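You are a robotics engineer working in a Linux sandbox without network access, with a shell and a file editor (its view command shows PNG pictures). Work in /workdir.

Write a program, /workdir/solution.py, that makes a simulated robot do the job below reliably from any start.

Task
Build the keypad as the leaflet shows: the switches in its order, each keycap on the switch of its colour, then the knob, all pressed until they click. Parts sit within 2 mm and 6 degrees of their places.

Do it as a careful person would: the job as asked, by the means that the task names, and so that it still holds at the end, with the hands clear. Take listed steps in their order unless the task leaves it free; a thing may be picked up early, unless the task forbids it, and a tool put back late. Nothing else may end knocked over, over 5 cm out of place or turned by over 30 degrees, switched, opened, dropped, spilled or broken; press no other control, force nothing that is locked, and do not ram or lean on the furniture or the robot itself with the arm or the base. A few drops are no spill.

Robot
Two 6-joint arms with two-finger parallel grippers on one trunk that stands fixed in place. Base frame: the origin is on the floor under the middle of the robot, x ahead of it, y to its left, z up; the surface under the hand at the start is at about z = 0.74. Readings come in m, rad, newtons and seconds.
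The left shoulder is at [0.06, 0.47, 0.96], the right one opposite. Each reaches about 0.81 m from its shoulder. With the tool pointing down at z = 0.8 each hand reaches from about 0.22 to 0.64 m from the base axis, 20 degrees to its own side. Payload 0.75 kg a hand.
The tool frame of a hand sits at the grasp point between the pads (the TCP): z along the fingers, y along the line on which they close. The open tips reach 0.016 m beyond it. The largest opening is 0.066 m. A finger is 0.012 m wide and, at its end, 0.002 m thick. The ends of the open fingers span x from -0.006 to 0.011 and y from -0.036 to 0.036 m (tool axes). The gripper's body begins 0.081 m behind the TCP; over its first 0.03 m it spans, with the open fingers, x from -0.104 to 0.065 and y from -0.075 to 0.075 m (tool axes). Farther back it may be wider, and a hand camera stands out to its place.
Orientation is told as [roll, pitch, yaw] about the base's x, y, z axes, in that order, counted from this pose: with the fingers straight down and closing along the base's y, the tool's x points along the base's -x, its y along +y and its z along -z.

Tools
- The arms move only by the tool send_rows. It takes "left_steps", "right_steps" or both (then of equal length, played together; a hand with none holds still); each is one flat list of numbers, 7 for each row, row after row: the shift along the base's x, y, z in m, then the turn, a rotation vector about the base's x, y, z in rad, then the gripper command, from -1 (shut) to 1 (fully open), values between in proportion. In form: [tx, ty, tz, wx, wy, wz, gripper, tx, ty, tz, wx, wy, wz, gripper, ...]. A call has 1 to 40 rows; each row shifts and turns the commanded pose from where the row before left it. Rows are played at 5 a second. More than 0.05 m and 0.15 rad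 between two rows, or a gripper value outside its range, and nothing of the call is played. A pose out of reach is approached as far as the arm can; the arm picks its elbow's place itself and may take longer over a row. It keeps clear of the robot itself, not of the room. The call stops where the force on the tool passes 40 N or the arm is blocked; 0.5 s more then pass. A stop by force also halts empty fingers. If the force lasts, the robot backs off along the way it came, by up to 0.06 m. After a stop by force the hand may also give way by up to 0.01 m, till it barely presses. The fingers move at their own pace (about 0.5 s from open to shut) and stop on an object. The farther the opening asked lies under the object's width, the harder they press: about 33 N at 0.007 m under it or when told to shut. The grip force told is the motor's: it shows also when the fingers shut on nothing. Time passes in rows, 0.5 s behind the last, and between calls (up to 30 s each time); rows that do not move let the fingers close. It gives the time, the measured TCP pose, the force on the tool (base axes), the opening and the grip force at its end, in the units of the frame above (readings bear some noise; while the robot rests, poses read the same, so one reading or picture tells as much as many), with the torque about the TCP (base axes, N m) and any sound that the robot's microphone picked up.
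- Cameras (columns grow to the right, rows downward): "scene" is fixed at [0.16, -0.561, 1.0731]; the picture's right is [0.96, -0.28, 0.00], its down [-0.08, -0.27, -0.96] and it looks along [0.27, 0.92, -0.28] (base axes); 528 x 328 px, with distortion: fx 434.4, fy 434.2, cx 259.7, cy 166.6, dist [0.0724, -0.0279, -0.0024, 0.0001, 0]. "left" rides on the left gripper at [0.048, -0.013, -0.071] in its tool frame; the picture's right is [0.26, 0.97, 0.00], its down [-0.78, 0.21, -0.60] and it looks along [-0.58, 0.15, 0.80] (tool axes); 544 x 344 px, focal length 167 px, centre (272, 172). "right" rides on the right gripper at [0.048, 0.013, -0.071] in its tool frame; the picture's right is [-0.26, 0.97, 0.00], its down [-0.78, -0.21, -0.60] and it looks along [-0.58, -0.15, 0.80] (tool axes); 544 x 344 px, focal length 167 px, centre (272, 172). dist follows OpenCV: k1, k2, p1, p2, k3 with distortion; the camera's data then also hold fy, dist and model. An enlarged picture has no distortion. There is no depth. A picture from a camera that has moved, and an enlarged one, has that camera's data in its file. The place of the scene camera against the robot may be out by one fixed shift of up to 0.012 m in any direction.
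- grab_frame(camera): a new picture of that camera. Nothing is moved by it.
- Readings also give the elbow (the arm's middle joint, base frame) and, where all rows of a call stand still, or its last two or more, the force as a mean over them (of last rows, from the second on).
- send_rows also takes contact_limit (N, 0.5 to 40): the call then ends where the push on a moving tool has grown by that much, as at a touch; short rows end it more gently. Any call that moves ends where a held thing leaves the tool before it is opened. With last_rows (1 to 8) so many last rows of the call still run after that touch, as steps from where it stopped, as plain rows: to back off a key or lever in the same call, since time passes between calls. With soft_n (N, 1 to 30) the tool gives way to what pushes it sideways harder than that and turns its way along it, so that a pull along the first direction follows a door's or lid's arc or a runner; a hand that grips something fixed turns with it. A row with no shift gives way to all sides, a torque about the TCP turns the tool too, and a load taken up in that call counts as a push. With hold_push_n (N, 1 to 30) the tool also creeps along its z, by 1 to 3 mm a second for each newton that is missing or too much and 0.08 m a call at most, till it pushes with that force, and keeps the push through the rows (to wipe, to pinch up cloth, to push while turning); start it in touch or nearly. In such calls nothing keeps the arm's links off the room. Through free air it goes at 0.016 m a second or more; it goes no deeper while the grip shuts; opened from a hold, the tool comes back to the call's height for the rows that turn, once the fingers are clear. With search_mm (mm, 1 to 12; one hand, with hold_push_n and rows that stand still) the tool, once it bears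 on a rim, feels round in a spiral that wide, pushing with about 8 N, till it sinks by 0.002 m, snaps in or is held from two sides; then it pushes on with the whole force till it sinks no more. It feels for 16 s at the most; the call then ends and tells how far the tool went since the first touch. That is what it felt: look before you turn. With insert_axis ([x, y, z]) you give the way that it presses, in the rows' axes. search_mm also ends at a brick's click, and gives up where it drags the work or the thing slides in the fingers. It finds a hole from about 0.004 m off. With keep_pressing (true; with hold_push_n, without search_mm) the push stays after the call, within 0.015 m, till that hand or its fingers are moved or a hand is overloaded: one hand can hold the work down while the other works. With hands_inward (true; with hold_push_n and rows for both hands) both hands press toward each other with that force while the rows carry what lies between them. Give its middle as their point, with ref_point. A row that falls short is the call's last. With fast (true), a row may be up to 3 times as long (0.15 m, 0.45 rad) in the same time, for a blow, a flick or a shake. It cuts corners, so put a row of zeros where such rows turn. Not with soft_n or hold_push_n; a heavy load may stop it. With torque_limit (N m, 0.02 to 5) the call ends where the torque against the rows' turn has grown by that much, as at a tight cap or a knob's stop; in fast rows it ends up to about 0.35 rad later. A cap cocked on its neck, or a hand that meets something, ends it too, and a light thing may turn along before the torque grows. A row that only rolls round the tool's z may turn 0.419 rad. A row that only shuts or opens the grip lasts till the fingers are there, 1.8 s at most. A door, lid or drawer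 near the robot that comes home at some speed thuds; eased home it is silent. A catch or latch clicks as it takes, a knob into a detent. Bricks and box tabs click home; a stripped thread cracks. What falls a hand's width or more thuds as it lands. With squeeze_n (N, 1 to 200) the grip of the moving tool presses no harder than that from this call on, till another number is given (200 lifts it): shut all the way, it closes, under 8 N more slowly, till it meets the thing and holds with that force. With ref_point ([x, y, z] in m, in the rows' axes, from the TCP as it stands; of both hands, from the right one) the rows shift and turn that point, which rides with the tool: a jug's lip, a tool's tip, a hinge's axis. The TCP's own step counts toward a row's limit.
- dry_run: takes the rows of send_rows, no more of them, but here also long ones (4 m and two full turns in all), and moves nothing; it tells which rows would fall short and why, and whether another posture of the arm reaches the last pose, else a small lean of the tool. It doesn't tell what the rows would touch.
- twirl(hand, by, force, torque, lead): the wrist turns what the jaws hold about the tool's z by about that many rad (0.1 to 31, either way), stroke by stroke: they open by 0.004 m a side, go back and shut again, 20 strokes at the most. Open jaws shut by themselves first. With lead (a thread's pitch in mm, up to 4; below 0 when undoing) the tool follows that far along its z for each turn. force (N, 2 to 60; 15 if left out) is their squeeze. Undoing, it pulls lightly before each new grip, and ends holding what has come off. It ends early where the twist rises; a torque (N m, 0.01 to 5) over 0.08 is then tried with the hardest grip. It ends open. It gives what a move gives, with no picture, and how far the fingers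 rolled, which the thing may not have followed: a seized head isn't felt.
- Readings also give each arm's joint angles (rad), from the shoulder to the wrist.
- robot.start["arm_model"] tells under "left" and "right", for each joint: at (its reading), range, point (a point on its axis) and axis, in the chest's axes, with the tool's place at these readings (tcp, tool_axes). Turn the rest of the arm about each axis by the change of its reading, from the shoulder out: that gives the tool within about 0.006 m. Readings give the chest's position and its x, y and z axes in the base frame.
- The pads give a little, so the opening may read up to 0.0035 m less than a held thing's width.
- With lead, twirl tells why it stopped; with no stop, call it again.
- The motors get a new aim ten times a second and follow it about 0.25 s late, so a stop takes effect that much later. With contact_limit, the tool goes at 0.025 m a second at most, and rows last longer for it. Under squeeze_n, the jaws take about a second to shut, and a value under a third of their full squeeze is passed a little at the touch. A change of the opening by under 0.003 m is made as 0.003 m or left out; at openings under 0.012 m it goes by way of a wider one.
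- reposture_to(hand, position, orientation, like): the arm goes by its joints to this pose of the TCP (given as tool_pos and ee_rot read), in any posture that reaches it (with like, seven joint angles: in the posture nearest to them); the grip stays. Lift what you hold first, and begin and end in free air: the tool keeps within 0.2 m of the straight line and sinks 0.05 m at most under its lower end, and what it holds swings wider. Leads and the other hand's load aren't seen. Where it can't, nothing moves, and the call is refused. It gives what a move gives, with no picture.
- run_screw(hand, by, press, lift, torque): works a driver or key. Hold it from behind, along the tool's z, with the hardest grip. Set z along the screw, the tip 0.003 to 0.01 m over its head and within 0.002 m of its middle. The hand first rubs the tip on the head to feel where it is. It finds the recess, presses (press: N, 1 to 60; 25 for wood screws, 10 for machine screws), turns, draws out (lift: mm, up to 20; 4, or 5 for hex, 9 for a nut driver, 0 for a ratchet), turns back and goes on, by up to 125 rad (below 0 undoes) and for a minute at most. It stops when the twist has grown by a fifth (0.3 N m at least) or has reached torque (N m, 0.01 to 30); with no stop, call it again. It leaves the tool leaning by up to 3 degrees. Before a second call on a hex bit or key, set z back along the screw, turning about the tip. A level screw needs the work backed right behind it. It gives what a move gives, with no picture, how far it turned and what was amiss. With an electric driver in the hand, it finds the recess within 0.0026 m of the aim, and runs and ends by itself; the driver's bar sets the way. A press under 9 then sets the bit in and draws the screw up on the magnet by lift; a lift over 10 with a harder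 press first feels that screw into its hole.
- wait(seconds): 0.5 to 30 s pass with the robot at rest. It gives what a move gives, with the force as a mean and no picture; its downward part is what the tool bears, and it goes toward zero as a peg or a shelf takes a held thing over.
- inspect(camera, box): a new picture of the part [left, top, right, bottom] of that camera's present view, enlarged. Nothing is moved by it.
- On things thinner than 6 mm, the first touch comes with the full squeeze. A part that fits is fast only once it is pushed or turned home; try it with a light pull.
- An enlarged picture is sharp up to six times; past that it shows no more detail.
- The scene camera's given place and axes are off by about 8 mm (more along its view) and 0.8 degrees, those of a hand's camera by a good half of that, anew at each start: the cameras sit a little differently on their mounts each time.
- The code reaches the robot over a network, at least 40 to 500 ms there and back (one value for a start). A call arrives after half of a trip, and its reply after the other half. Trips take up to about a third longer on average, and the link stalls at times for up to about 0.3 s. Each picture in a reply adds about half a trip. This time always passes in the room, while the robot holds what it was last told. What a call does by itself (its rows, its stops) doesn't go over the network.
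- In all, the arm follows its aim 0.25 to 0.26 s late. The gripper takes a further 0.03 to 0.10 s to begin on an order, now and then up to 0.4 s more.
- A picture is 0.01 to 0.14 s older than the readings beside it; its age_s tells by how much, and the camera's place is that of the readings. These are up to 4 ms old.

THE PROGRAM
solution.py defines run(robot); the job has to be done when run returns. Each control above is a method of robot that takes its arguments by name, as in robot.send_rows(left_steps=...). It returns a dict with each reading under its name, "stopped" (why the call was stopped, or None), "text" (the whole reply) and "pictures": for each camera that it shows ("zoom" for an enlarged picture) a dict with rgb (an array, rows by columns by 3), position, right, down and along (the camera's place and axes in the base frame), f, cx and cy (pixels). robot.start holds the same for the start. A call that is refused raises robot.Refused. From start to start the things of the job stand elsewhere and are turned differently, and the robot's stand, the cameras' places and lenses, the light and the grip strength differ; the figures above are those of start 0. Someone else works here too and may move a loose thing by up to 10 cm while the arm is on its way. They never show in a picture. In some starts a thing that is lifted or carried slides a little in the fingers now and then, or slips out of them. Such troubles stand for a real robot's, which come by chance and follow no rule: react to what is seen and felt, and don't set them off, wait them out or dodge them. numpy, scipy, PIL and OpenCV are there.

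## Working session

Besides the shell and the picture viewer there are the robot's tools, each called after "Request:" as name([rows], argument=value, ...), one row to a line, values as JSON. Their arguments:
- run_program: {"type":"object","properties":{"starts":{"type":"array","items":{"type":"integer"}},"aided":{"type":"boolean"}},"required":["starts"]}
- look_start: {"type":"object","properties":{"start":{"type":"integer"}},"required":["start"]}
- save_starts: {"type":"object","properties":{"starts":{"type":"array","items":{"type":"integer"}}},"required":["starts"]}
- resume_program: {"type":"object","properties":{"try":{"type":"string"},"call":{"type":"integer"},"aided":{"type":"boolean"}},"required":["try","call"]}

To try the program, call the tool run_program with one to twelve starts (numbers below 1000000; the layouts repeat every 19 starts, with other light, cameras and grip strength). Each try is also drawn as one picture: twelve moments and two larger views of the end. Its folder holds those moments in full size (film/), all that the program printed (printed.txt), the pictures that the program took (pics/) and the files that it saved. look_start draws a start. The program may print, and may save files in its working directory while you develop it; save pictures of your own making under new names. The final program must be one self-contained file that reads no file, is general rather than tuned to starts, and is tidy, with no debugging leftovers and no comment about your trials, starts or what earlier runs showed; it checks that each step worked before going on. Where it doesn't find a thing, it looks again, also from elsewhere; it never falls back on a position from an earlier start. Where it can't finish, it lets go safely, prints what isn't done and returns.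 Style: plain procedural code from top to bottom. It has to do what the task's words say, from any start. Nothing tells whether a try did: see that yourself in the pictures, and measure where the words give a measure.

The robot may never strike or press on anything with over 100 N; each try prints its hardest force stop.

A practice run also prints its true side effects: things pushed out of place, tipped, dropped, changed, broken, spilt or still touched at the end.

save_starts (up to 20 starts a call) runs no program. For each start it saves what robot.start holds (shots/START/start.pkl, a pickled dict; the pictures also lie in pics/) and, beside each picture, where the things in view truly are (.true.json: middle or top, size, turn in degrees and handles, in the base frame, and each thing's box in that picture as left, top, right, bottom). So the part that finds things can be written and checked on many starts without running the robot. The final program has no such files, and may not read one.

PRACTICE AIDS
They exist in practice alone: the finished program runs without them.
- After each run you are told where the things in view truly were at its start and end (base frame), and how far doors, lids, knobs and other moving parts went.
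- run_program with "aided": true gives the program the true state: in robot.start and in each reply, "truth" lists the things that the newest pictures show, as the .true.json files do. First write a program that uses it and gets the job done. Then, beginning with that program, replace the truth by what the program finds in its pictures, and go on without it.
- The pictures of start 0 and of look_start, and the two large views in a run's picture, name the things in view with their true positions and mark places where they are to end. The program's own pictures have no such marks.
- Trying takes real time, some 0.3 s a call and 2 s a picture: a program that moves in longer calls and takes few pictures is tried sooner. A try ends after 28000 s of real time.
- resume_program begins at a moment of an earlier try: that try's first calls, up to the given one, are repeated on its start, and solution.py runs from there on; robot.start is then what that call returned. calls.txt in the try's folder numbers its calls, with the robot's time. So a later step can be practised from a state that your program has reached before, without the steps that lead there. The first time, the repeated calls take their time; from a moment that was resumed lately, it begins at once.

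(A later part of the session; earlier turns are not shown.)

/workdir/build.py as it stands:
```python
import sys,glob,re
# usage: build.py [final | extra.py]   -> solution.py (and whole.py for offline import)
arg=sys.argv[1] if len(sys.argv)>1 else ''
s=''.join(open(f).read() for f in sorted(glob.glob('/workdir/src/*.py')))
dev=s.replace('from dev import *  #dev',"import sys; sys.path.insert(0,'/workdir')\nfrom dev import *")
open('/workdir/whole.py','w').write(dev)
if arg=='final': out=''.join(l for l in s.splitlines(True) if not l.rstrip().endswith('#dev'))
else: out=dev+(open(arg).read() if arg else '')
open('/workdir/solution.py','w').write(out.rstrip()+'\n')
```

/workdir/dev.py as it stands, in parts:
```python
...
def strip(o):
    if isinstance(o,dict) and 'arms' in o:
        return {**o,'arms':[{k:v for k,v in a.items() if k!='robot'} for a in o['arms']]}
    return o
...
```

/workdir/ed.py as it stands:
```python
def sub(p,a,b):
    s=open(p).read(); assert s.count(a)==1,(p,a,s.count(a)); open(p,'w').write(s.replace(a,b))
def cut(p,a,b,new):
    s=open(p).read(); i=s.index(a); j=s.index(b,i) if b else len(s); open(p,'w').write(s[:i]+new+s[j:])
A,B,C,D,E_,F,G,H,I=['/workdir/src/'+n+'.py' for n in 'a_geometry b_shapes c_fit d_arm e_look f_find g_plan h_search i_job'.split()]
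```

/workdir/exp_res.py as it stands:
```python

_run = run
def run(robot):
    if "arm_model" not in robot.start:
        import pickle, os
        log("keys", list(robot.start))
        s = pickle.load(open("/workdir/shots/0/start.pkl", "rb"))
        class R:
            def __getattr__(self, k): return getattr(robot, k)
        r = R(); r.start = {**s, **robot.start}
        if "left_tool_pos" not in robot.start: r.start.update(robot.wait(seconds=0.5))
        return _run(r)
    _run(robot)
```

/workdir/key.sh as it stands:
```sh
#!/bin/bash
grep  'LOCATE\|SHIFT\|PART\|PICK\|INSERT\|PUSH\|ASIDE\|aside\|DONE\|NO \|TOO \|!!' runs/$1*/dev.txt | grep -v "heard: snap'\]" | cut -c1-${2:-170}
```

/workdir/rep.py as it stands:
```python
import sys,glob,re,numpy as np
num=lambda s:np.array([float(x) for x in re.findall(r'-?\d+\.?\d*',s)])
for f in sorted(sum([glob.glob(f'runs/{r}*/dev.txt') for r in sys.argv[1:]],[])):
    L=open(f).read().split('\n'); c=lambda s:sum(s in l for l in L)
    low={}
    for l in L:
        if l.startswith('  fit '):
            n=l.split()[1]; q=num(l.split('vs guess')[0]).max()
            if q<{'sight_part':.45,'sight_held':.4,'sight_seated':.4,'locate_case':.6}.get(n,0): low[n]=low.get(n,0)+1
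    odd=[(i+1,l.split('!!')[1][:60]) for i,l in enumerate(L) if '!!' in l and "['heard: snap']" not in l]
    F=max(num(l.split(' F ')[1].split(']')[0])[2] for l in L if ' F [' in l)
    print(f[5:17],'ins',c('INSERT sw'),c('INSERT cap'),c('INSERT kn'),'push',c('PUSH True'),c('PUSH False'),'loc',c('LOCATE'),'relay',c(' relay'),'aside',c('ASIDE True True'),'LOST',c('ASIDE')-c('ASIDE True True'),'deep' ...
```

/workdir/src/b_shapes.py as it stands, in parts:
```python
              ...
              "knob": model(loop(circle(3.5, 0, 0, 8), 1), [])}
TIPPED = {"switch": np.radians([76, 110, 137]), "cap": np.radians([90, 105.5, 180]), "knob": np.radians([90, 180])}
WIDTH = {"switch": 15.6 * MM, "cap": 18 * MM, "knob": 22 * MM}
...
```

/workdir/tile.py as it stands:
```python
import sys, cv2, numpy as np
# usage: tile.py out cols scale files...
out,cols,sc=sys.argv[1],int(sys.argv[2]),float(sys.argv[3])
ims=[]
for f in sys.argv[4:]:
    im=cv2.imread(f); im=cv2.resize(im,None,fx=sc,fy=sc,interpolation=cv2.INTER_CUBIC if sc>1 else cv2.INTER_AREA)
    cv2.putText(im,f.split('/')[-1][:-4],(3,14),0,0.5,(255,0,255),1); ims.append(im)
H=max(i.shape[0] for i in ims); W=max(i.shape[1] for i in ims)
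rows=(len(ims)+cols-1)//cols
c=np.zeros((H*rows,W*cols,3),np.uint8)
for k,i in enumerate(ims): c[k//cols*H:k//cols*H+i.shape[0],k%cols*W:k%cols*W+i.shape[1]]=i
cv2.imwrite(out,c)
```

```bash
cd /workdir && grep -v "sweep<\|travel\|find_\|creep<\|^     \[" runs/034_start0/dev.txt | sed -n '14,80p' | cut -c1-200
```

```text
  fit locate_case [0.32 0.38 0.49 0.56 0.28 0.41 0.99 0.99 0.99 0.99] vs guess [ 2.08 -1.11  0.4  -1.51 -0.08 -4.88] tilt [0. 0. 0.] 0.0
  fit locate_case [0.99] vs guess [ 0.    0.01  0.   -0.07  0.01 -0.02] tilt [0. 0. 0.] 0.0
LOCATE green switch
  scan [014] left green(457,257) green(464,295) black(465,175) black(457,294) white(530,362) | all 13
  fit identify [0.35 0.22 0.29 0.24 0.28 0.47 0.23 0.27 0.23 0.53] vs guess [-0.56 -0.33  8.73 -0.25  1.02 12.23] tilt [ 1.6  0.  -0. ] -0.5
  fit identify [0.35 0.36 0.36 0.38 0.48] vs guess [ 4.27  1.12  0.34  0.   -0.61 -5.27] tilt [ 1.6  0.  -0. ] -0.5
  fit identify [0.3  0.3  0.37 0.29 0.27 0.5  0.32 0.41 0.31 0.3 ] vs guess [ -1.17   1.87 -15.83   0.26   1.01   7.06] tilt [ 1.6  0.  -0. ] -0.5
  fit identify [0.49 0.5  0.54 0.89 0.89] vs guess [-4.12 -1.61 -1.24  0.29 -1.08  7.31] tilt [ 1.6  0.  -0. ] -0.5
  PART green switch [457.12 292.45] 7 tilt 110
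PICK left relay lean 0.52 twist 180 cost 4.93 radius 0.435 tipped 1.92
  fit sight_part [0.69 0.44 0.7  0.69] vs guess [-0.29  1.32  2.07  0.1  -0.18  0.35] tilt [ 1.2  1.1 -0. ] 1.0
  fit sight_part [0.8 0.8 0.8 0.8] vs guess [-2.11 -0.3  -2.05 -0.05  0.41  0.  ] tilt [ 1.1  1.2 -0. ] 1.2
  before grip [ 0.78 -0.14  0.35] [-6.3  2.   2.1]
      set_opening<pick l t482.3 at [454.3 294.  746.4] lag [-9.23  0.52 -1.11  1.08  1.89 -0.23] F [-6.99  1.94  2.32] w 14.4
ASIDE True True
  aside [452.   313.06 749.37] [29.79 -0.    0.  ] [-50.41   0.     0.  ]
      set_opening<let_go l t502.6 at [451.2 312.4 745.1] lag [-8.85  1.52  1.69 -0.29  1.9  -0.26] F [-1.51  1.04  0.76] w 26.4
LOCATE green switch
  scan [021] left green(455,256) green(456,315) black(463,172) white(527,362) | all 12
  fit identify [0.28 0.27 0.19 0.22 0.31 0.51 0.24 0.25 0.26 0.54] vs guess [-0.8  -0.18 10.09 -0.11  0.94 12.13] tilt [ 1.2  0.8 -0. ] 1.4
  fit identify [0.38 0.38 0.38 0.47 0.51] vs guess [ 3.88  1.33  2.17  0.15 -0.35 -5.28] tilt [ 1.2  0.8 -0. ] 1.4
  scan [024] left green(454,256) green(455,315) white(460,115) white(527,363) | all 12
  fit identify [0.39 0.34 0.34 0.34 0.29 0.34 0.35 0.37 0.37 0.3 ] vs guess [ 0.68 -0.19 -2.53 -1.18  0.1   1.12] tilt [ 1.2  0.8 -0. ] 1.4
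  fit identify [0.43 0.43 0.45 0.46 0.46] vs guess [-0.31 -2.25  4.74  1.66 -1.61 -1.77] tilt [ 1.2  0.8 -0. ] 1.4
  scan [027] left green(450,247) green(451,305) red(305,405) red(330,219) blue(330,285) blue(364,192) yellow(277,244) white(458,106) black(459,167) white(520,352) | all 12
  scan [028] left green(453,249) green(454,307) red(308,408) red(330,223) blue(332,287) blue(364,195) yellow(278,246) white(459,107) black(462,169) | all 12
  scan [029] left green(455,253) green(456,311) blue(364,198) yellow(861,269) white(459,110) black(462,172) white(527,358) | all 12
  scan [030] left white(528,363) | all 12
  scan [031] right green(444,244) | all 11
  scan [032] right red(328,208) blue(359,188) | all 11
  scan [033] right green(448,237) green(448,296) blue(361,184) yellow(449,-104) white(460,101) black(458,163) white(514,337) | all 12
  scan [034] right white(518,335) | all 12
  scan [035] left green(455,255) green(456,315) blue(364,199) black(464,173) white(527,361) | all 12
  fit identify [0.29 0.27 0.28 0.22 0.27 0.66 0.2  0.28 0.23 0.66] vs guess [-1.33 -0.19 10.32 -0.31  0.19 -5.43] tilt [ 1.2  0.8 -0. ] 1.4
  fit identify [0.36 0.39 0.44 0.49 0.52] vs guess [ 2.84  1.12  4.15  0.02 -0.5   9.37] tilt [ 1.2  0.8 -0. ] 1.4
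  scan [038] left green(455,256) green(455,315) white(460,114) white(527,363) | all 12
  fit identify [0.4  0.3  0.24 0.37 0.33 0.35 0.32 0.31 0.28 0.32] vs guess [ 0.46  0.06  0.66 -0.64 -0.35  4.54] tilt [ 1.2  0.8 -0. ] 1.4
  fit identify [0.42 0.42 0.42 0.44 0.48] vs guess [ 1.24 -1.43 -2.61  0.85  0.4   2.44] tilt [ 1.2  0.8 -0. ] 1.4
  scan [041] left green(452,249) green(453,306) red(306,407) red(330,221) blue(331,286) blue(365,194) yellow(277,245) yellow(868,226) white(458,106) black(461,167) white(522,354) | all 13
  scan [042] left green(454,251) green(454,309) red(308,411) red(331,224) blue(333,290) blue(366,196) yellow(278,248) black(462,169) white(526,357) | all 13
  scan [043] left green(454,255) green(456,313) yellow(437,-100) yellow(861,238) white(459,113) black(462,173) white(528,361) | all 13
  scan [044] left yellow(838,248) yellow(878,85) | all 14
  scan [045] right  | all 14
  scan [046] right green(443,234) blue(356,183) | all 13
  scan [047] right yellow(445,-108) white(457,98) black(456,158) | all 14
  scan [048] right  | all 13
  scan [049] left green(455,255) green(456,314) blue(364,199) black(464,172) white(527,360) | all 13
  fit identify [0.29 0.24 0.3  0.27 0.26 0.71 0.23 0.28 0.2  0.71] vs guess [-1.06 -0.12  9.79 -0.06 -0.69 -5.52] tilt [ 1.2  0.8 -0. ] 1.4
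  fit identify [0.37 0.38 0.39 0.42 0.44] vs guess [ 2.69  0.97  4.73  0.05 -0.44 -5.94] tilt [ 1.2  0.8 -0. ] 1.4
  scan [052] left green(454,256) green(455,315) white(460,114) white(527,363) | all 13
  fit identify [0.32 0.33 0.27 0.38 0.32 0.4  0.34 0.25 0.28 0.26] vs guess [-0.89  3.   10.48  1.14 -0.06 -0.06] tilt [ 1.2  0.8 -0. ] 1.4
  fit identify [0.44 0.44 0.44 0.46 0.47] vs guess [ 0.6   0.87 -4.99 -0.37 -0.89 -1.05] tilt [ 1.2  0.8 -0. ] 1.4
```

```bash
cd /workdir && python3 tile.py tmp/t.png 3 1.0 runs/034_start0/{019,020}_sight_part.jpg runs/034_start0/{025,026,039,040}_identify.jpg; n=$(grep -n "  aside" runs/034_start0/dev.txt | head -1 | cut -d: -f1); sed -n $((n)),$((n+14))p runs/034_start0/dev.txt | cut -c1-180
```

```text
  aside [452.   313.06 749.37] [29.79 -0.    0.  ] [-50.41   0.     0.  ]
  travel left 0.065 [6, 17, 1]
      sweep<travel l t490.2 at [439.1 304.8 808. ] lag [-5.62  4.61 -8.98 -0.06  2.52  0.48] F [ 5.8  -3.82 -2.38] w 14.4
      sweep<run_in l t491.8 at [438.4 307.1 791.8] lag [-8.39  1.29 -0.5  -0.37  1.63 -0.16] F [-3.8  2.2  0.9] w 14.4
      sweep<run_in l t493.4 at [445.6 311.3 766.6] lag [-8.73  1.89 -1.08 -0.29  1.75  0.06] F [-4.   2.8  0.8] w 14.4
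      creep<<genexpr> l t494.8 at [449.7 312.1 757.8] lag [-8.4   2.05 -0.61 -0.29  1.75 -0.06] F [-5.4  3.7  2.4] w 14.4
      creep<lower l t495.8 at [450.1 311.7 754.9] lag [-8.34  1.51 -1.01 -0.29  1.85 -0.12] F [-4.8  2.5  3.5] w 14.4
      creep<lower l t496.8 at [450.7 312.4 752.7] lag [-8.13  2.05 -0.73 -0.4   1.75 -0.17] F [-4.2  2.9  2.2] w 14.4
      creep<lower l t497.8 at [450.8 312.6 750.9] lag [-8.35  2.11 -0.03 -0.4   1.75 -0.23] F [-4.3  2.5  1.8] w 14.4
      creep<lower l t498.8 at [450.9 312.7 748. ] lag [-8.57  2.07 -0.43 -0.4   1.75 -0.23] F [-4.   2.7  1.9] w 14.4
      creep<lower l t499.8 at [450.9 312.6 745.3] lag [-8.91  1.85 -0.61 -0.29  1.85 -0.29] F [-5.   2.6  2.9] w 14.4
      creep<lower l t500.8 at [451.1 312.5 745. ] lag [-8.94  1.62  1.59 -0.29  1.85 -0.23] F [-7.3  4.   5. ] w 14.4
      set_opening<let_go l t502.6 at [451.2 312.4 745.1] lag [-8.85  1.52  1.69 -0.29  1.9  -0.26] F [-1.51  1.04  0.76] w 26.4
      sweep<rise l t504.6 at [450.7 313.4 767.6] lag [ -8.12   2.05 -10.56   0.17   2.04   0.53] F [ 4.  -2.4 -3.2] w 26.4
LOCATE green switch
```

View /workdir/tmp/t.png

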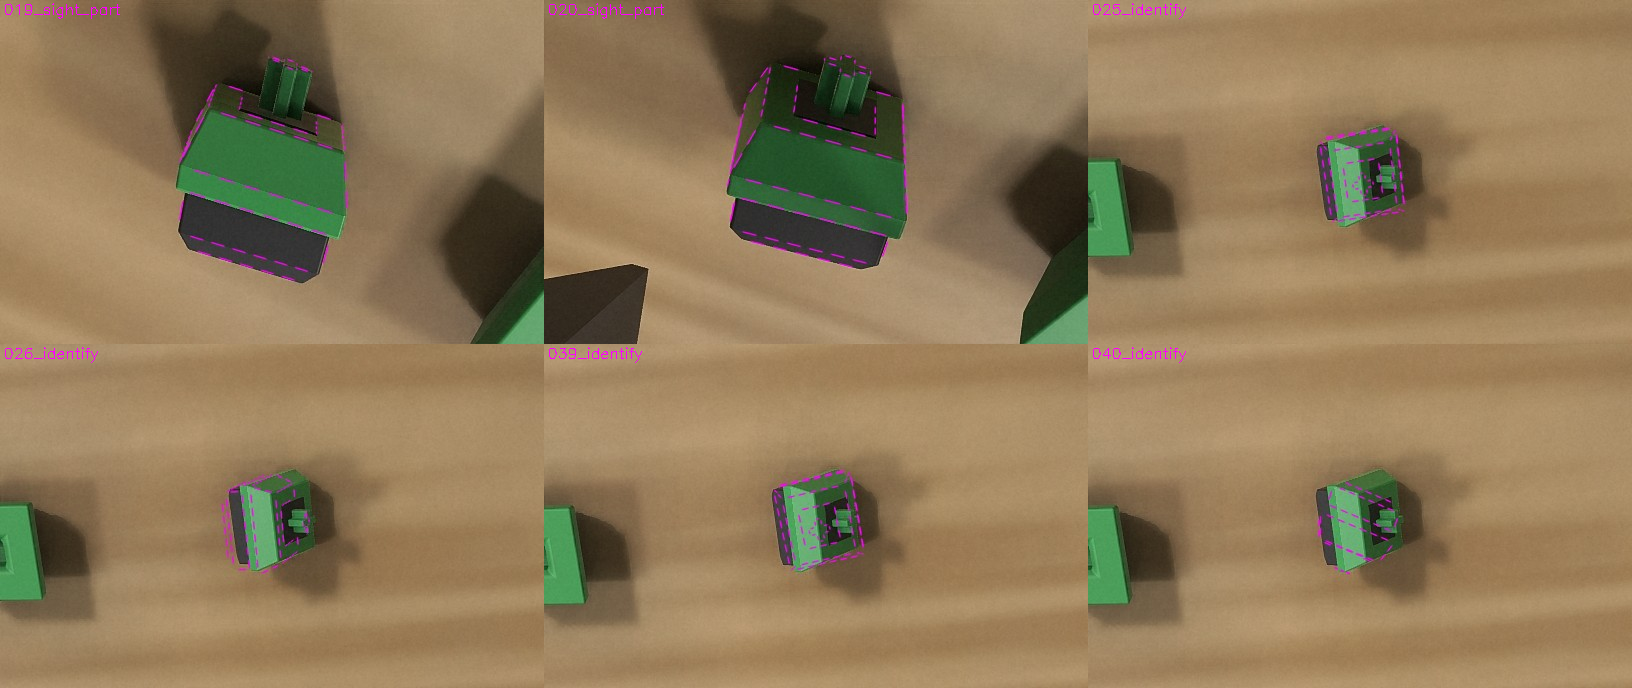

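```bash
cd /workdir && python3 - <<'E'
from ed import *
sub(B,'np.radians([76, 110, 137])','np.radians([52, 76, 110, 137])')
E
python3 build.py exp_res.py
```

```text
(no output)
```

Request:
resume_program(try="029_start0", call=286)

```text
start 0: the program ran to its end; ended at 1470 s after 796 calls; force stops 0; side effects: none; picture: runs/035_start0/film.png
truly, at the start (base frame, m): keypad case middle [0.396, 0.113, 0.756], turned -94.0 degrees; green key switch middle [0.438, 0.294, 0.748], turned -66.0 degrees; green keycap middle [0.453, 0.225, 0.746], turned -94.0 degrees; red key switch middle [0.333, 0.227, 0.748], turned 85.0 degrees; red keycap middle [0.308, 0.415, 0.746], turned -62.0 degrees; white key switch middle [0.465, 0.118, 0.748], turned 155.0 degrees; white keycap middle [0.523, 0.367, 0.746], turned -74.0 degrees; blue key switch middle [0.385, 0.219, 0.748], turned 118.0 degrees; blue keycap middle [0.335, 0.294, 0.746], turned 16.0 degrees; yellow key switch middle [0.469, -0.069, 0.748], turned -143.0 degrees; yellow keycap middle [0.285, 0.26, 0.746], turned 0.0 degrees; keypad knob middle [0.476, 0.178, 0.748], turned 121.0 degrees; keypad leaflet middle [0.711, 0.221, 0.873], turned -78.0 degrees
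truly, at the end (base frame, m): keypad case middle [0.394, 0.114, 0.756], turned -93.0 degrees; green key switch middle [0.399, 0.169, 0.762], turned -93.0 degrees; green keycap middle [0.399, 0.169, 0.772], turned 86.0 degrees; red key switch middle [0.398, 0.15, 0.762], turned -4.0 degrees; red keycap middle [0.398, 0.15, 0.772], turned -93.0 degrees; white keycap middle [0.397, 0.131, 0.772], turned -2.0 degrees; blue key switch middle [0.396, 0.111, 0.762], turned 87.0 degrees; blue keycap middle [0.396, 0.111, 0.772], turned -3.0 degrees; yellow key switch middle [0.395, 0.092, 0.762], turned 177.0 degrees; yellow keycap middle [0.395, 0.092, 0.772], turned -94.0 degrees; keypad knob middle [0.393, 0.058, 0.769], turned 127.0 degrees; speaker volume knob middle [0.625, -0.445, 0.91], turned to 0.0 degrees (shut 0.0, open 270.0)
truly, parts that move: speaker volume knob turns from 0 (shut) to 270 (open) degrees: 0 at the start, 0 to 0 on the way, 0 at the end
The keypad is built.
```

```bash
cd /workdir && ./key.sh 035 150 | grep -v "PUSH\|INSERT\|ASIDE True True"; python3 rep.py 035
```

```text
LOCATE green switch
  PART green switch [457.46 292.2 ] 7 tilt 110
PICK left relay lean 0.52 twist 180 cost 4.94 radius 0.435 tipped 1.92
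  aside [452.   312.88 749.51] [29.79 -0.    0.  ] [-50.41   0.     0.  ]
LOCATE green switch
  PART green switch [454.14 323.26] 0 tilt 110
PICK left relay lean 0.87 twist 180 cost 4.21 radius 0.421 tipped 1.92
  aside [452.76 329.31 748.37] [ 25.8 -14.9   0. ] [-26.29  15.18   0.  ]
LOCATE green switch
  PART green switch [453.58 326.71] 61 tilt 0
PICK left direct lean 0.0 twist -90 cost 0.0 radius 0.419 tipped 0
DONE 1
LOCATE red switch
  PART red switch [333.16 223.62] 84 tilt 0
PICK left direct lean 0.0 twist 0 cost 0.03 radius 0.368 tipped 0
DONE 2
LOCATE white switch
  PART white switch [462.9  113.41] 64 tilt 0
PICK left direct lean 0.0 twist -90 cost 0.01 radius 0.538 tipped 0
DONE 3
LOCATE blue switch
  PART blue switch [362.89 201.46] 42 tilt 110
PICK left relay lean 0.52 twist 0 cost 4.72 radius 0.405 tipped 1.92
  aside [339.26 214.72 748.21] [-43.17  24.92   0.  ] [ 26.29 -15.18   0.  ]
LOCATE blue switch
  PART blue switch [340.23 216.24] 58 tilt 0
PICK left direct lean 0.0 twist -90 cost 0.02 radius 0.378 tipped 0
DONE 4
LOCATE yellow switch
  PART yellow switch [444.07 -96.21] 85 tilt 110
PICK right relay lean 0.26 twist 180 cost 5.34 radius 0.536 tipped 1.92
  aside [325.74   9.   751.64] [  9.17 -15.88   0.  ] [-38.38  66.48   0.  ]
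LOCATE yellow switch
  PART yellow switch [320.69   2.21] 27 tilt 76
PICK left relay lean 0.52 twist 0 cost 2.96 radius 0.536 tipped 1.33
  aside [324.65   8.38 746.22] [ 17.37 -30.09   0.  ] [-5.73  9.92  0.  ]
LOCATE yellow switch
  PART yellow switch [325.18   5.77] 30 tilt 0
PICK left direct lean 0.0 twist -90 cost 0.0 radius 0.535 tipped 0
LOCATE yellow switch
  PART yellow switch [326.15   5.72] 30 tilt 0
PICK left direct lean 0.0 twist 0 cost 0.03 radius 0.535 tipped 0
DONE 5
LOCATE green cap
  PART green cap [453.67 257.12] 84 tilt 180
PICK left relay lean 0.65 twist 0 cost 8.25 radius 0.448 tipped 3.14
  aside [452.   244.99 745.38] [-29.79   0.     0.  ] [112.96  -0.     0.  ]
LOCATE green cap
  PART green cap [449.67 240.36] 89 tilt 106
PICK left relay lean 0.52 twist 0 cost 4.5 radius 0.452 tipped 1.84
  aside [452.   229.25 746.84] [-38.39   0.     0.  ] [37.32 -0.    0.  ]
LOCATE green cap
  PART green cap [451.94 226.68] 87 tilt 0
PICK left direct lean 0.0 twist 0 cost 0.01 radius 0.461 tipped 0
DONE 6
LOCATE red cap
  PART red cap [309.26 412.28] 27 tilt 0
PICK left direct lean 0.0 twist -90 cost 0.08 radius 0.256 tipped 0
DONE 7
LOCATE white cap
  PART white cap [527.74 364.42] 14 tilt 0
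PICK left direct lean 0.26 twist 180 cost 0.34 radius 0.48 tipped 0
DONE 8
LOCATE blue cap
  PART blue cap [336.44 289.68] 14 tilt 0
PICK left direct lean 0.0 twist -90 cost 0.04 radius 0.33 tipped 0
DONE 9
LOCATE yellow cap
  PART yellow cap [279.25 244.97] 27 tilt 180
PICK left relay lean 0.87 twist 180 cost 7.85 radius 0.314 tipped 3.14
  aside [276.   251.33 746.27] [29.79 -0.    0.  ] [-100.36    0.      0.  ]
LOCATE yellow cap
  PART yellow cap [276.42 249.44] 89 tilt 106
PICK left relay lean 0.65 twist 180 cost 4.3 radius 0.309 tipped 1.84
  aside [276.   251.22 746.08] [29.79 -0.    0.  ] [-38.46   0.     0.  ]
LOCATE yellow cap
  PART yellow cap [278.36 242.54] 11 tilt 0
PICK left direct lean 0.0 twist -90 cost 0.05 radius 0.315 tipped 0
DONE 10
LOCATE black knob
  PART black knob [465.08 176.88] 90 tilt 0
PICK left direct lean 0.0 twist -30 cost 0.0 radius 0.5 tipped 0
DONE 11
035_start0/d ins 5 5 1 push 4 0 loc 21 relay 9 aside 9 LOST 0 deep 0 no 0 case 1 shift 0 Fmax 25.6 {}
```

```bash
cd /workdir && n=$(grep -n "PICK left direct lean 0.0 twist -90 cost 0.0 radius 0.535" runs/035_start0/dev.txt | cut -d: -f1); sed -n $n,$((n+26))p runs/035_start0/dev.txt | cut -c1-170; sed -i 's|shots/0/|shots/247/|' exp_res.py; python3 build.py exp_res.py
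```

```text
PICK left direct lean 0.0 twist -90 cost 0.0 radius 0.535 tipped 0
  travel left 0.065 [0, 3, 1]
      sweep<travel l t916.5 at [305.2  14.2 812.5] lag [ 0.03  2.34  3.37 -0.74  0.63  0.42] F [ 1.26 -0.84  1.78] w 27.9
      sweep<run_in l t918.1 at [306.7  11.4 790.3] lag [-7.9   4.34 -1.97  0.08  0.94  0.29] F [-4.1  6.2  1.2] w 27.9
  fit sight_part [0.88 0.86 0.88 0.88] vs guess [-0.21 -0.86 -0.48  0.06  0.22  0.03] tilt [ 1.4  0.2 -0. ] -2.2
     [106]
      sweep<run_in l t920.2 at [317.9   6.9 761.5] lag [-8.43  4.58 -2.99  0.34  0.59  0.24] F [-3.2  6.8  0.9] w 27.9
  fit sight_part [0.83 0.83 0.83 0.84] vs guess [-1.42  2.09  4.3   0.2   0.33  0.15] tilt [ 1.3 -0.   0. ] -1.8
     [107]
      creep<<genexpr> l t921.7 at [322.2   7.2 755.8] lag [-8.37  5.41 -2.29  0.34  0.59  0.24] F [-5.8  6.6  1.8] w 27.9
      creep<<genexpr> l t922.9 at [323.9   4.3 749.4] lag [-8.23  3.83 -2.63  0.24  0.53  0.12] F [-4.2  7.3  1.2] w 27.9
      creep<<genexpr> l t924.1 at [326.1   4.5 746.3] lag [-7.57  2.96 -1.08  0.09  0.45  0.12] F [-2.8  4.2  1.4] w 27.9
  before grip [1.08 0.14 1.55] [-2.8  4.2  1.4]
      sweep<rise l t925.9 at [325.6   6.8 768. ] lag [-10.03   8.62 -18.22   1.68   1.69  -0.14] F [-0.5 -0.6 -3.2] w 27.9
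      sweep<run_in l t927.5 at [321.8   3.9 767.6] lag [-5.6   2.21  0.26 -0.45  0.3   0.14] F [-0.9  1.6  1.5] w 27.9
  fit sight_part [0.82 0.82 0.79 0.79] vs guess [ 0.85 -0.7  -1.74  0.04  0.1  -0.05] tilt [ 1.1 -0.3  0. ] -1.6
     [108]
      creep<<genexpr> l t929.3 at [322.4   3.4 756.6] lag [-5.49 -0.75  1.92 -0.67  0.11  0.03] F [-0.6 -1.   2.7] w 27.9
      creep<<genexpr> l t930.5 at [323.6   5.9 749.7] lag [-5.81 -0.68  1.87 -0.67  0.11  0.03] F [-0.1 -0.9  1.9] w 27.9
      creep<<genexpr> l t931.9 at [322.4   9.5 740.5] lag [-8.99  3.51 -2.33  0.22  0.63  0.03] F [-4.3  7.3  1.5] w 27.9
  before grip [-5.22 -0.64 -4.2 ] [-4.3  7.3  1.5]
      sweep<rise l t933.7 at [322.8  10.9 763.8] lag [-10.71   8.28 -17.67   1.62   1.46  -0.01] F [-0.9  0.4 -3.3] w 27.9
      sweep<run_in l t935.3 at [319.9   5.5 764.3] lag [-8.35  3.48 -2.62  0.38  0.9   0.12] F [-5.1  6.1  1.3] w 27.9
  fit sight_part [0.78 0.78 0.78 0.77] vs guess [-0.12 -0.11 -0.09  0.07  0.12  0.02] tilt [ 1.1 -0.4  0. ] -2.2
     [109]
      creep<<genexpr> l t937.0 at [322.6   5.3 756.2] lag [-8.1   2.47 -1.18  0.13  0.76  0.12] F [-2.   3.9  2.3] w 27.9
      creep<<genexpr> l t938.2 at [324.2   6.4 749.8] lag [-7.73  3.15 -1.09  0.23  0.82  0.12] F [-2.4  4.2  1.3] w 27.9
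```

Request:
resume_program(try="029_start247", call=252)

```text
start 247: the program ran to its end; ended at 1515 s after 664 calls; force stops 0; side effects: none; picture: runs/036_start247/film.png
truly, at the start (base frame, m): keypad case middle [0.396, 0.113, 0.756], turned -94.0 degrees; green key switch middle [0.438, 0.294, 0.748], turned -66.0 degrees; green keycap middle [0.453, 0.225, 0.746], turned -94.0 degrees; red key switch middle [0.333, 0.227, 0.748], turned 85.0 degrees; red keycap middle [0.308, 0.415, 0.746], turned -62.0 degrees; white key switch middle [0.465, 0.118, 0.748], turned 155.0 degrees; white keycap middle [0.523, 0.367, 0.746], turned -74.0 degrees; blue key switch middle [0.385, 0.219, 0.748], turned 118.0 degrees; blue keycap middle [0.335, 0.294, 0.746], turned 16.0 degrees; yellow key switch middle [0.469, -0.069, 0.748], turned -143.0 degrees; yellow keycap middle [0.285, 0.26, 0.746], turned 0.0 degrees; keypad knob middle [0.476, 0.178, 0.748], turned 121.0 degrees; keypad leaflet middle [0.711, 0.221, 0.873], turned -78.0 degrees
truly, at the end (base frame, m): keypad case middle [0.394, 0.118, 0.756], turned -91.0 degrees; green key switch middle [0.397, 0.173, 0.762], turned -91.0 degrees; green keycap middle [0.397, 0.173, 0.772], turned 178.0 degrees; red key switch middle [0.396, 0.154, 0.762], turned -1.0 degrees; red keycap middle [0.396, 0.154, 0.772], turned -92.0 degrees; white keycap middle [0.396, 0.135, 0.772], turned -93.0 degrees; blue key switch middle [0.395, 0.116, 0.762], turned 88.0 degrees; blue keycap middle [0.395, 0.116, 0.772], turned -2.0 degrees; yellow key switch middle [0.395, 0.097, 0.762], turned 179.0 degrees; yellow keycap middle [0.395, 0.097, 0.772], turned -91.0 degrees; keypad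 knob middle [0.394, 0.062, 0.769], turned 96.0 degrees; speaker volume knob middle [0.625, -0.445, 0.91], turned to 0.0 degrees (shut 0.0, open 270.0)
truly, parts that move: speaker volume knob turns from 0 (shut) to 270 (open) degrees: 0 at the start, 0 to 0 on the way, 0 at the end
The keypad is built.
```

Request:
resume_program(try="029_start263", call=259)

```text
start 263: the program ran to its end; ended at 1029 s after 537 calls; force stops 0; side effects: none; picture: runs/037_start263/film.png
truly, at the start (base frame, m): keypad case middle [0.452, 0.076, 0.756], turned -178.0 degrees; green key switch middle [0.36, -0.009, 0.748], turned 126.0 degrees; green keycap middle [0.53, 0.279, 0.746], turned -76.0 degrees; red key switch middle [0.41, -0.02, 0.748], turned 52.0 degrees; red keycap middle [0.343, 0.093, 0.746], turned -134.0 degrees; white key switch middle [0.416, 0.155, 0.748], turned 42.0 degrees; white keycap middle [0.409, 0.378, 0.746], turned -119.0 degrees; blue key switch middle [0.366, 0.273, 0.748], turned 32.0 degrees; blue keycap middle [0.502, 0.146, 0.746], turned -83.0 degrees; yellow key switch middle [0.273, 0.278, 0.748], turned 60.0 degrees; yellow keycap middle [0.359, 0.177, 0.746], turned -180.0 degrees; keypad knob middle [0.379, 0.223, 0.748], turned 168.0 degrees; keypad leaflet middle [0.689, 0.221, 0.873], turned -95.0 degrees
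truly, at the end (base frame, m): keypad case middle [0.451, 0.077, 0.756], turned -178.0 degrees; green key switch middle [0.506, 0.077, 0.762], turned -89.0 degrees; green keycap middle [0.506, 0.077, 0.772], turned -89.0 degrees; red key switch middle [0.487, 0.076, 0.762], turned 91.0 degrees; red keycap middle [0.487, 0.076, 0.772], turned 92.0 degrees; white keycap middle [0.468, 0.076, 0.772], turned -89.0 degrees; blue key switch middle [0.449, 0.075, 0.762], turned 92.0 degrees; blue keycap middle [0.449, 0.075, 0.772], turned -88.0 degrees; yellow key switch middle [0.43, 0.075, 0.762], turned 91.0 degrees; yellow keycap middle [0.43, 0.075, 0.772], turned 93.0 degrees; keypad knob middle [0.395, 0.074, 0.769], turned 156.0 degrees; speaker volume knob middle [0.625, -0.445, 0.91], turned to 0.0 degrees (shut 0.0, open 270.0)
truly, parts that move: speaker volume knob turns from 0 (shut) to 270 (open) degrees: 0 at the start, 0 to 0 on the way, 0 at the end
The keypad is built.
```

```bash
cd /workdir && cat > tmp/pk.py <<'E'
import glob,re,sys,numpy as np,collections
np.set_printoptions(precision=2,suppress=True,linewidth=200)
num=lambda s:np.array([float(x) for x in re.findall(r'-?\d+\.?\d*(?:e-?\d+)?',s)])
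M=collections.defaultdict(list)
for f in sorted(sum([glob.glob(f'runs/{r}*/dev.txt') for r in sys.argv[1:]],[])):
    k=0
    for i,l in enumerate(open(f)):
        if l.startswith('PICK'): k=0; P=l.strip()
        if l.startswith('  before grip'):
            m=num(l)[:3]; M[k].append(m); k+=1
            if (np.abs(m)>[2.5,4,1.3]).any(): print(f[5:17],i+1,k,m,P[:70])
for k,v in M.items(): v=np.array(v); print(k,len(v),v.mean(0),v.std(0))
E
python3 tmp/pk.py 027 028 035 036 037 | tail -40; python3 rep.py 036 037;  ./key.sh 036 150 | grep -B1 -A3 "tilt [1-9]"
```

```text
027_start229 453 1 [ 0.69 -0.68 -1.84] PICK left direct lean 0.13 twist 90 cost 0.34 0.13 radius 0.593
027_start233 153 1 [ 0.5  -0.33  1.33] PICK left direct lean 0.0 twist 0 cost 0.01 0.02 radius 0.378
027_start233 389 1 [-1.86  1.01  2.47] PICK left direct lean 0.13 twist 90 cost 0.28 0.13 radius 0.601
027_start234 552 1 [ 2.51 -0.33  2.35] PICK left direct lean 0.0 twist -90 cost 0.0 0.0 radius 0.512
027_start234 702 1 [-0.14  1.56  5.11] PICK left direct lean 0.0 twist 0 cost 0.22 0.0 radius 0.47
027_start234 710 2 [-1.26  3.2   6.11] PICK left direct lean 0.0 twist 0 cost 0.22 0.0 radius 0.47
027_start234 718 3 [-0.93  2.45  7.33] PICK left direct lean 0.0 twist 0 cost 0.22 0.0 radius 0.47
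027_start234 739 1 [-1.29  1.16  5.8 ] PICK left direct lean 0.0 twist 0 cost 0.28 0.02 radius 0.47
027_start234 747 2 [-1.18  2.72  6.17] PICK left direct lean 0.0 twist 0 cost 0.28 0.02 radius 0.47
027_start234 754 3 [-2.02  1.45  8.75] PICK left direct lean 0.0 twist 0 cost 0.28 0.02 radius 0.47
027_start234 775 1 [-1.29  2.28  6.48] PICK left direct lean 0.0 twist 0 cost 0.3 0.02 radius 0.469
027_start234 783 2 [-1.23  2.74  6.26] PICK left direct lean 0.0 twist 0 cost 0.3 0.02 radius 0.469
027_start234 790 3 [-2.22  1.05  9.86] PICK left direct lean 0.0 twist 0 cost 0.3 0.02 radius 0.469
027_start234 1068 1 [ 0.35 -0.49 -1.42] PICK left direct lean 0.0 twist -30 cost 0.0 0.0 radius 0.399
027_start240 451 1 [1.06 0.7  2.22] PICK right relay lean 0.39 twist 0 cost 0.39 0.0 radius 0.651
027_start240 933 1 [ 1.72 -0.63  2.16] PICK left direct lean 0.26 twist -45 cost 0.55 0.26 radius 0.641
027_start243 911 1 [-1.53  0.11  2.48] PICK left direct lean 0.13 twist 165 cost 0.19 0.17 radius 0.597
028_start249 659 1 [-2.51  0.63 -1.97] PICK left direct lean 0.0 twist -90 cost 0.01 0.06 radius 0.537
028_start249 667 2 [ 1.84 -0.    1.84] PICK left direct lean 0.0 twist -90 cost 0.01 0.06 radius 0.537
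028_start249 888 1 [ 1.34 -1.45  3.02] PICK left direct lean 0.26 twist 0 cost 0.48 0.26 radius 0.629
028_start263 164 1 [-0.63 -1.44  2.16] PICK left direct lean 0.0 twist 0 cost 0.04 0.21 radius 0.566
028_start264 453 1 [-1.64 -0.8   3.  ] PICK right direct lean 0.26 twist 180 cost 0.3 0.26 radius 0.614
028_start264 461 2 [-1.65 -0.68  2.01] PICK right direct lean 0.26 twist 180 cost 0.3 0.26 radius 0.614
028_start265 199 1 [-0.71 -0.32  2.39] PICK left direct lean 0.13 twist 90 cost 0.2 0.13 radius 0.594
028_start265 414 1 [ 1.42 -0.09  2.17] PICK left direct lean 0.13 twist -90 cost 0.13 0.37 radius 0.548
028_start266 875 1 [-0.84 -0.35 -1.35] PICK left direct lean 0.0 twist -30 cost 0.0 0.0 radius 0.511
035_start0/d 598 1 [1.08 0.14 1.55] PICK left direct lean 0.0 twist -90 cost 0.0 radius 0.535 tipped 0
035_start0/d 606 2 [-5.22 -0.64 -4.2 ] PICK left direct lean 0.0 twist -90 cost 0.0 radius 0.535 tipped 0
035_start0/d 614 3 [-1.35 -0.69 -1.5 ] PICK left direct lean 0.0 twist -90 cost 0.0 radius 0.535 tipped 0
035_start0/d 635 1 [ 1.63 -0.54  1.46] PICK left direct lean 0.0 twist 0 cost 0.03 radius 0.535 tipped 0
0 322 [-0.07 -0.04  0.2 ] [0.61 0.57 0.87]
1 18 [-0.42  0.27  0.98] [1.51 1.24 2.64]
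2 6 [-1.04  0.62  4.21] [0.94 1.12 4.54]
036_start247 ins 5 5 1 push 2 0 loc 17 relay 6 aside 4 LOST 0 deep 0 no 0 case 1 shift 0 Fmax 20.1 {'sight_part': 2}
037_start263 ins 6 5 1 push 2 0 loc 12 relay 1 aside 1 LOST 0 deep 0 no 0 case 1 shift 0 Fmax 25.9 {}
LOCATE white switch
  PART white switch [446.   124.28] 64 tilt 76
PICK left relay lean 0.87 twist 180 cost 3.03 radius 0.518 tipped 1.33
LOCATE white switch
  PART white switch [445.54 124.34] 64 tilt 76
PICK left relay lean 0.87 twist 180 cost 3.01 radius 0.518 tipped 1.33
LOCATE white switch
  PART white switch [446.54 123.57] 64 tilt 76
PICK left relay lean 0.39 twist 180 cost 3.55 radius 0.519 tipped 1.33
ASIDE True True
  aside [467.26 118.72 746.9 ] [-25.8  14.9   0. ] [ 20.66 -11.93   0.  ]
--
LOCATE white cap
  PART white cap [524.6 363.8] 16 tilt 106
PICK left relay lean 0.78 twist 0 cost 8.93 radius 0.477 tipped 1.84
ASIDE True True
  aside [486.02 356.49 745.46] [-33.25 -19.19   0.  ] [96.82 55.9  -0.  ]
LOCATE white cap
  PART white cap [485.52 352.65] 28 tilt 106
PICK left relay lean 0.26 twist 0 cost 5.08 radius 0.442 tipped 1.84
ASIDE True True
  aside [485.54 341.33 747.07] [-33.25 -19.19   0.  ] [45.22 26.11 -0.  ]
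```

```bash
cd /workdir && cat st_ins.py; python3 st_ins.py knob 028 | head -40; python3 st_ins.py knob 027 | head -30
```

```text
import sys,glob,re,numpy as np
np.set_printoptions(precision=2,suppress=True,linewidth=200)
num=lambda s:np.array([float(x) for x in re.findall(r'-?\d+\.?\d*',s)])
rows=[]
for f in sorted(sum([glob.glob(f'runs/{r}*/dev.txt') for r in sys.argv[2:]],[])):
    for l in open(f):
        if l.startswith('PICK'): lean=float(l.split()[4])
        if l.startswith('  aim miss'): aim=num(l)
        if l.startswith('  at rim'): rim=num(l)
        if l.startswith('  lowered'): low=num(l)
        if l.startswith('  INSERT '+sys.argv[1]):
            e=num(l); rows.append((f[5:17],lean,rim,low,e,'True' in l))
for f,lean,rim,low,e,c in sorted(rows,key=lambda r:np.abs(r[3][:2]).max()):
    print(f,f'{lean:5.2f}','rim',rim[:3],'low',low[:3],'yaw',low[5],'end',e[:3],'CLICK' if c else 'in' if e[2]<3.3 else 'MISS')
028_start266  0.00 rim [-0.01 -0.3  12.22] low [-0.13 -0.24  1.32] yaw 0.18 end [ 0.12 -0.39  0.03] CLICK
028_start264  0.00 rim [-1.2  -0.89 11.16] low [-0.3  -0.06  2.06] yaw 0.03 end [-0.03 -0.13  0.56] CLICK
028_start257  0.00 rim [-1.31  0.4  12.18] low [-0.53  0.14 10.77] yaw 0.24 end [ 1.15  0.29 10.46] MISS
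028_start256  0.00 rim [-0.67 -0.6  12.78] low [ 0.59 -0.05  1.48] yaw -0.24 end [ 0.62 -0.01 -0.01] CLICK
028_start265  0.00 rim [-0.59 -0.3  11.3 ] low [ 0.68 -0.04  0.9 ] yaw -0.04 end [ 0.69  0.12 -1.38] CLICK
028_start260  0.00 rim [-1.47 -0.02 11.14] low [0.71 0.77 1.13] yaw 0.24 end [ 0.37  0.67 -0.24] CLICK
028_start261  0.00 rim [-0.52  1.02 11.76] low [0.8  0.47 9.85] yaw -0.04 end [-0.31  0.13  1.16] in
028_start255  0.00 rim [ 0.29 -0.28 12.43] low [0.85 0.53 0.93] yaw 0.14 end [ 0.93  0.63 -0.36] CLICK
028_start251  0.00 rim [-0.07 -0.18 12.01] low [ 0.7  -0.87  1.22] yaw 0.01 end [ 0.59 -0.51 -0.16] CLICK
028_start263  0.00 rim [-1.5  -0.57 11.3 ] low [0.96 0.28 0.99] yaw -0.1 end [ 0.93  0.39 -0.4 ] CLICK
028_start249  0.00 rim [ 0.14  0.9  12.47] low [-1.04  0.51  1.66] yaw -0.08 end [-1.09  1.06 -0.56] CLICK
028_start257  0.00 rim [ 1.31  0.48 12.54] low [1.23 0.39 9.95] yaw -0.08 end [-0.66 -0.43  0.67] in
028_start247  0.00 rim [-0.22 -0.9  11.53] low [ 1.32 -0.11  9.73] yaw 0.04 end [-0.38  0.15  0.15] CLICK
028_start257  0.00 rim [-1.99  0.1  10.59] low [-1.5   0.14 10.49] yaw -0.04 end [-0.52 -0.3   9.49] MISS
028_start247  0.00 rim [-2.84  0.05 10.98] low [-2.75  0.11 10.78] yaw -0.13 end [-2.58  0.1  10.69] MISS
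027_start233  0.00 rim [-0.47  0.58 12.51] low [0.32 0.41 7.61] yaw -0.32 end [-1.17  1.02 -0.26] in
027_start231  0.00 rim [-0.21 -0.97 11.55] low [0.61 0.   1.16] yaw 0.16 end [ 0.51 -0.   -0.22] CLICK
027_start240  0.26 rim [-0.19 -0.79 11.63] low [ 0.72 -0.28  9.83] yaw -0.35 end [0.01 0.39 1.61] in
027_start234  0.00 rim [-0.16 -0.24 12.05] low [ 0.8  -0.19  5.46] yaw 0.1 end [ 0.65 -0.7  -3.04] in
027_start229  0.00 rim [-1.07  0.64 11.48] low [0.14 0.96 0.48] yaw 0.38 end [ 0.21  0.32 -1.92] CLICK
027_start235  0.13 rim [ 0.84 -0.28 11.28] low [-0.79  0.98  1.38] yaw 0.01 end [-1.74  1.4  -0.22] CLICK
027_start243  0.13 rim [ 0.65  0.12 12.21] low [-1.31 -0.08  1.11] yaw -0.04 end [-1.2  -0.28  0.1 ] CLICK
```

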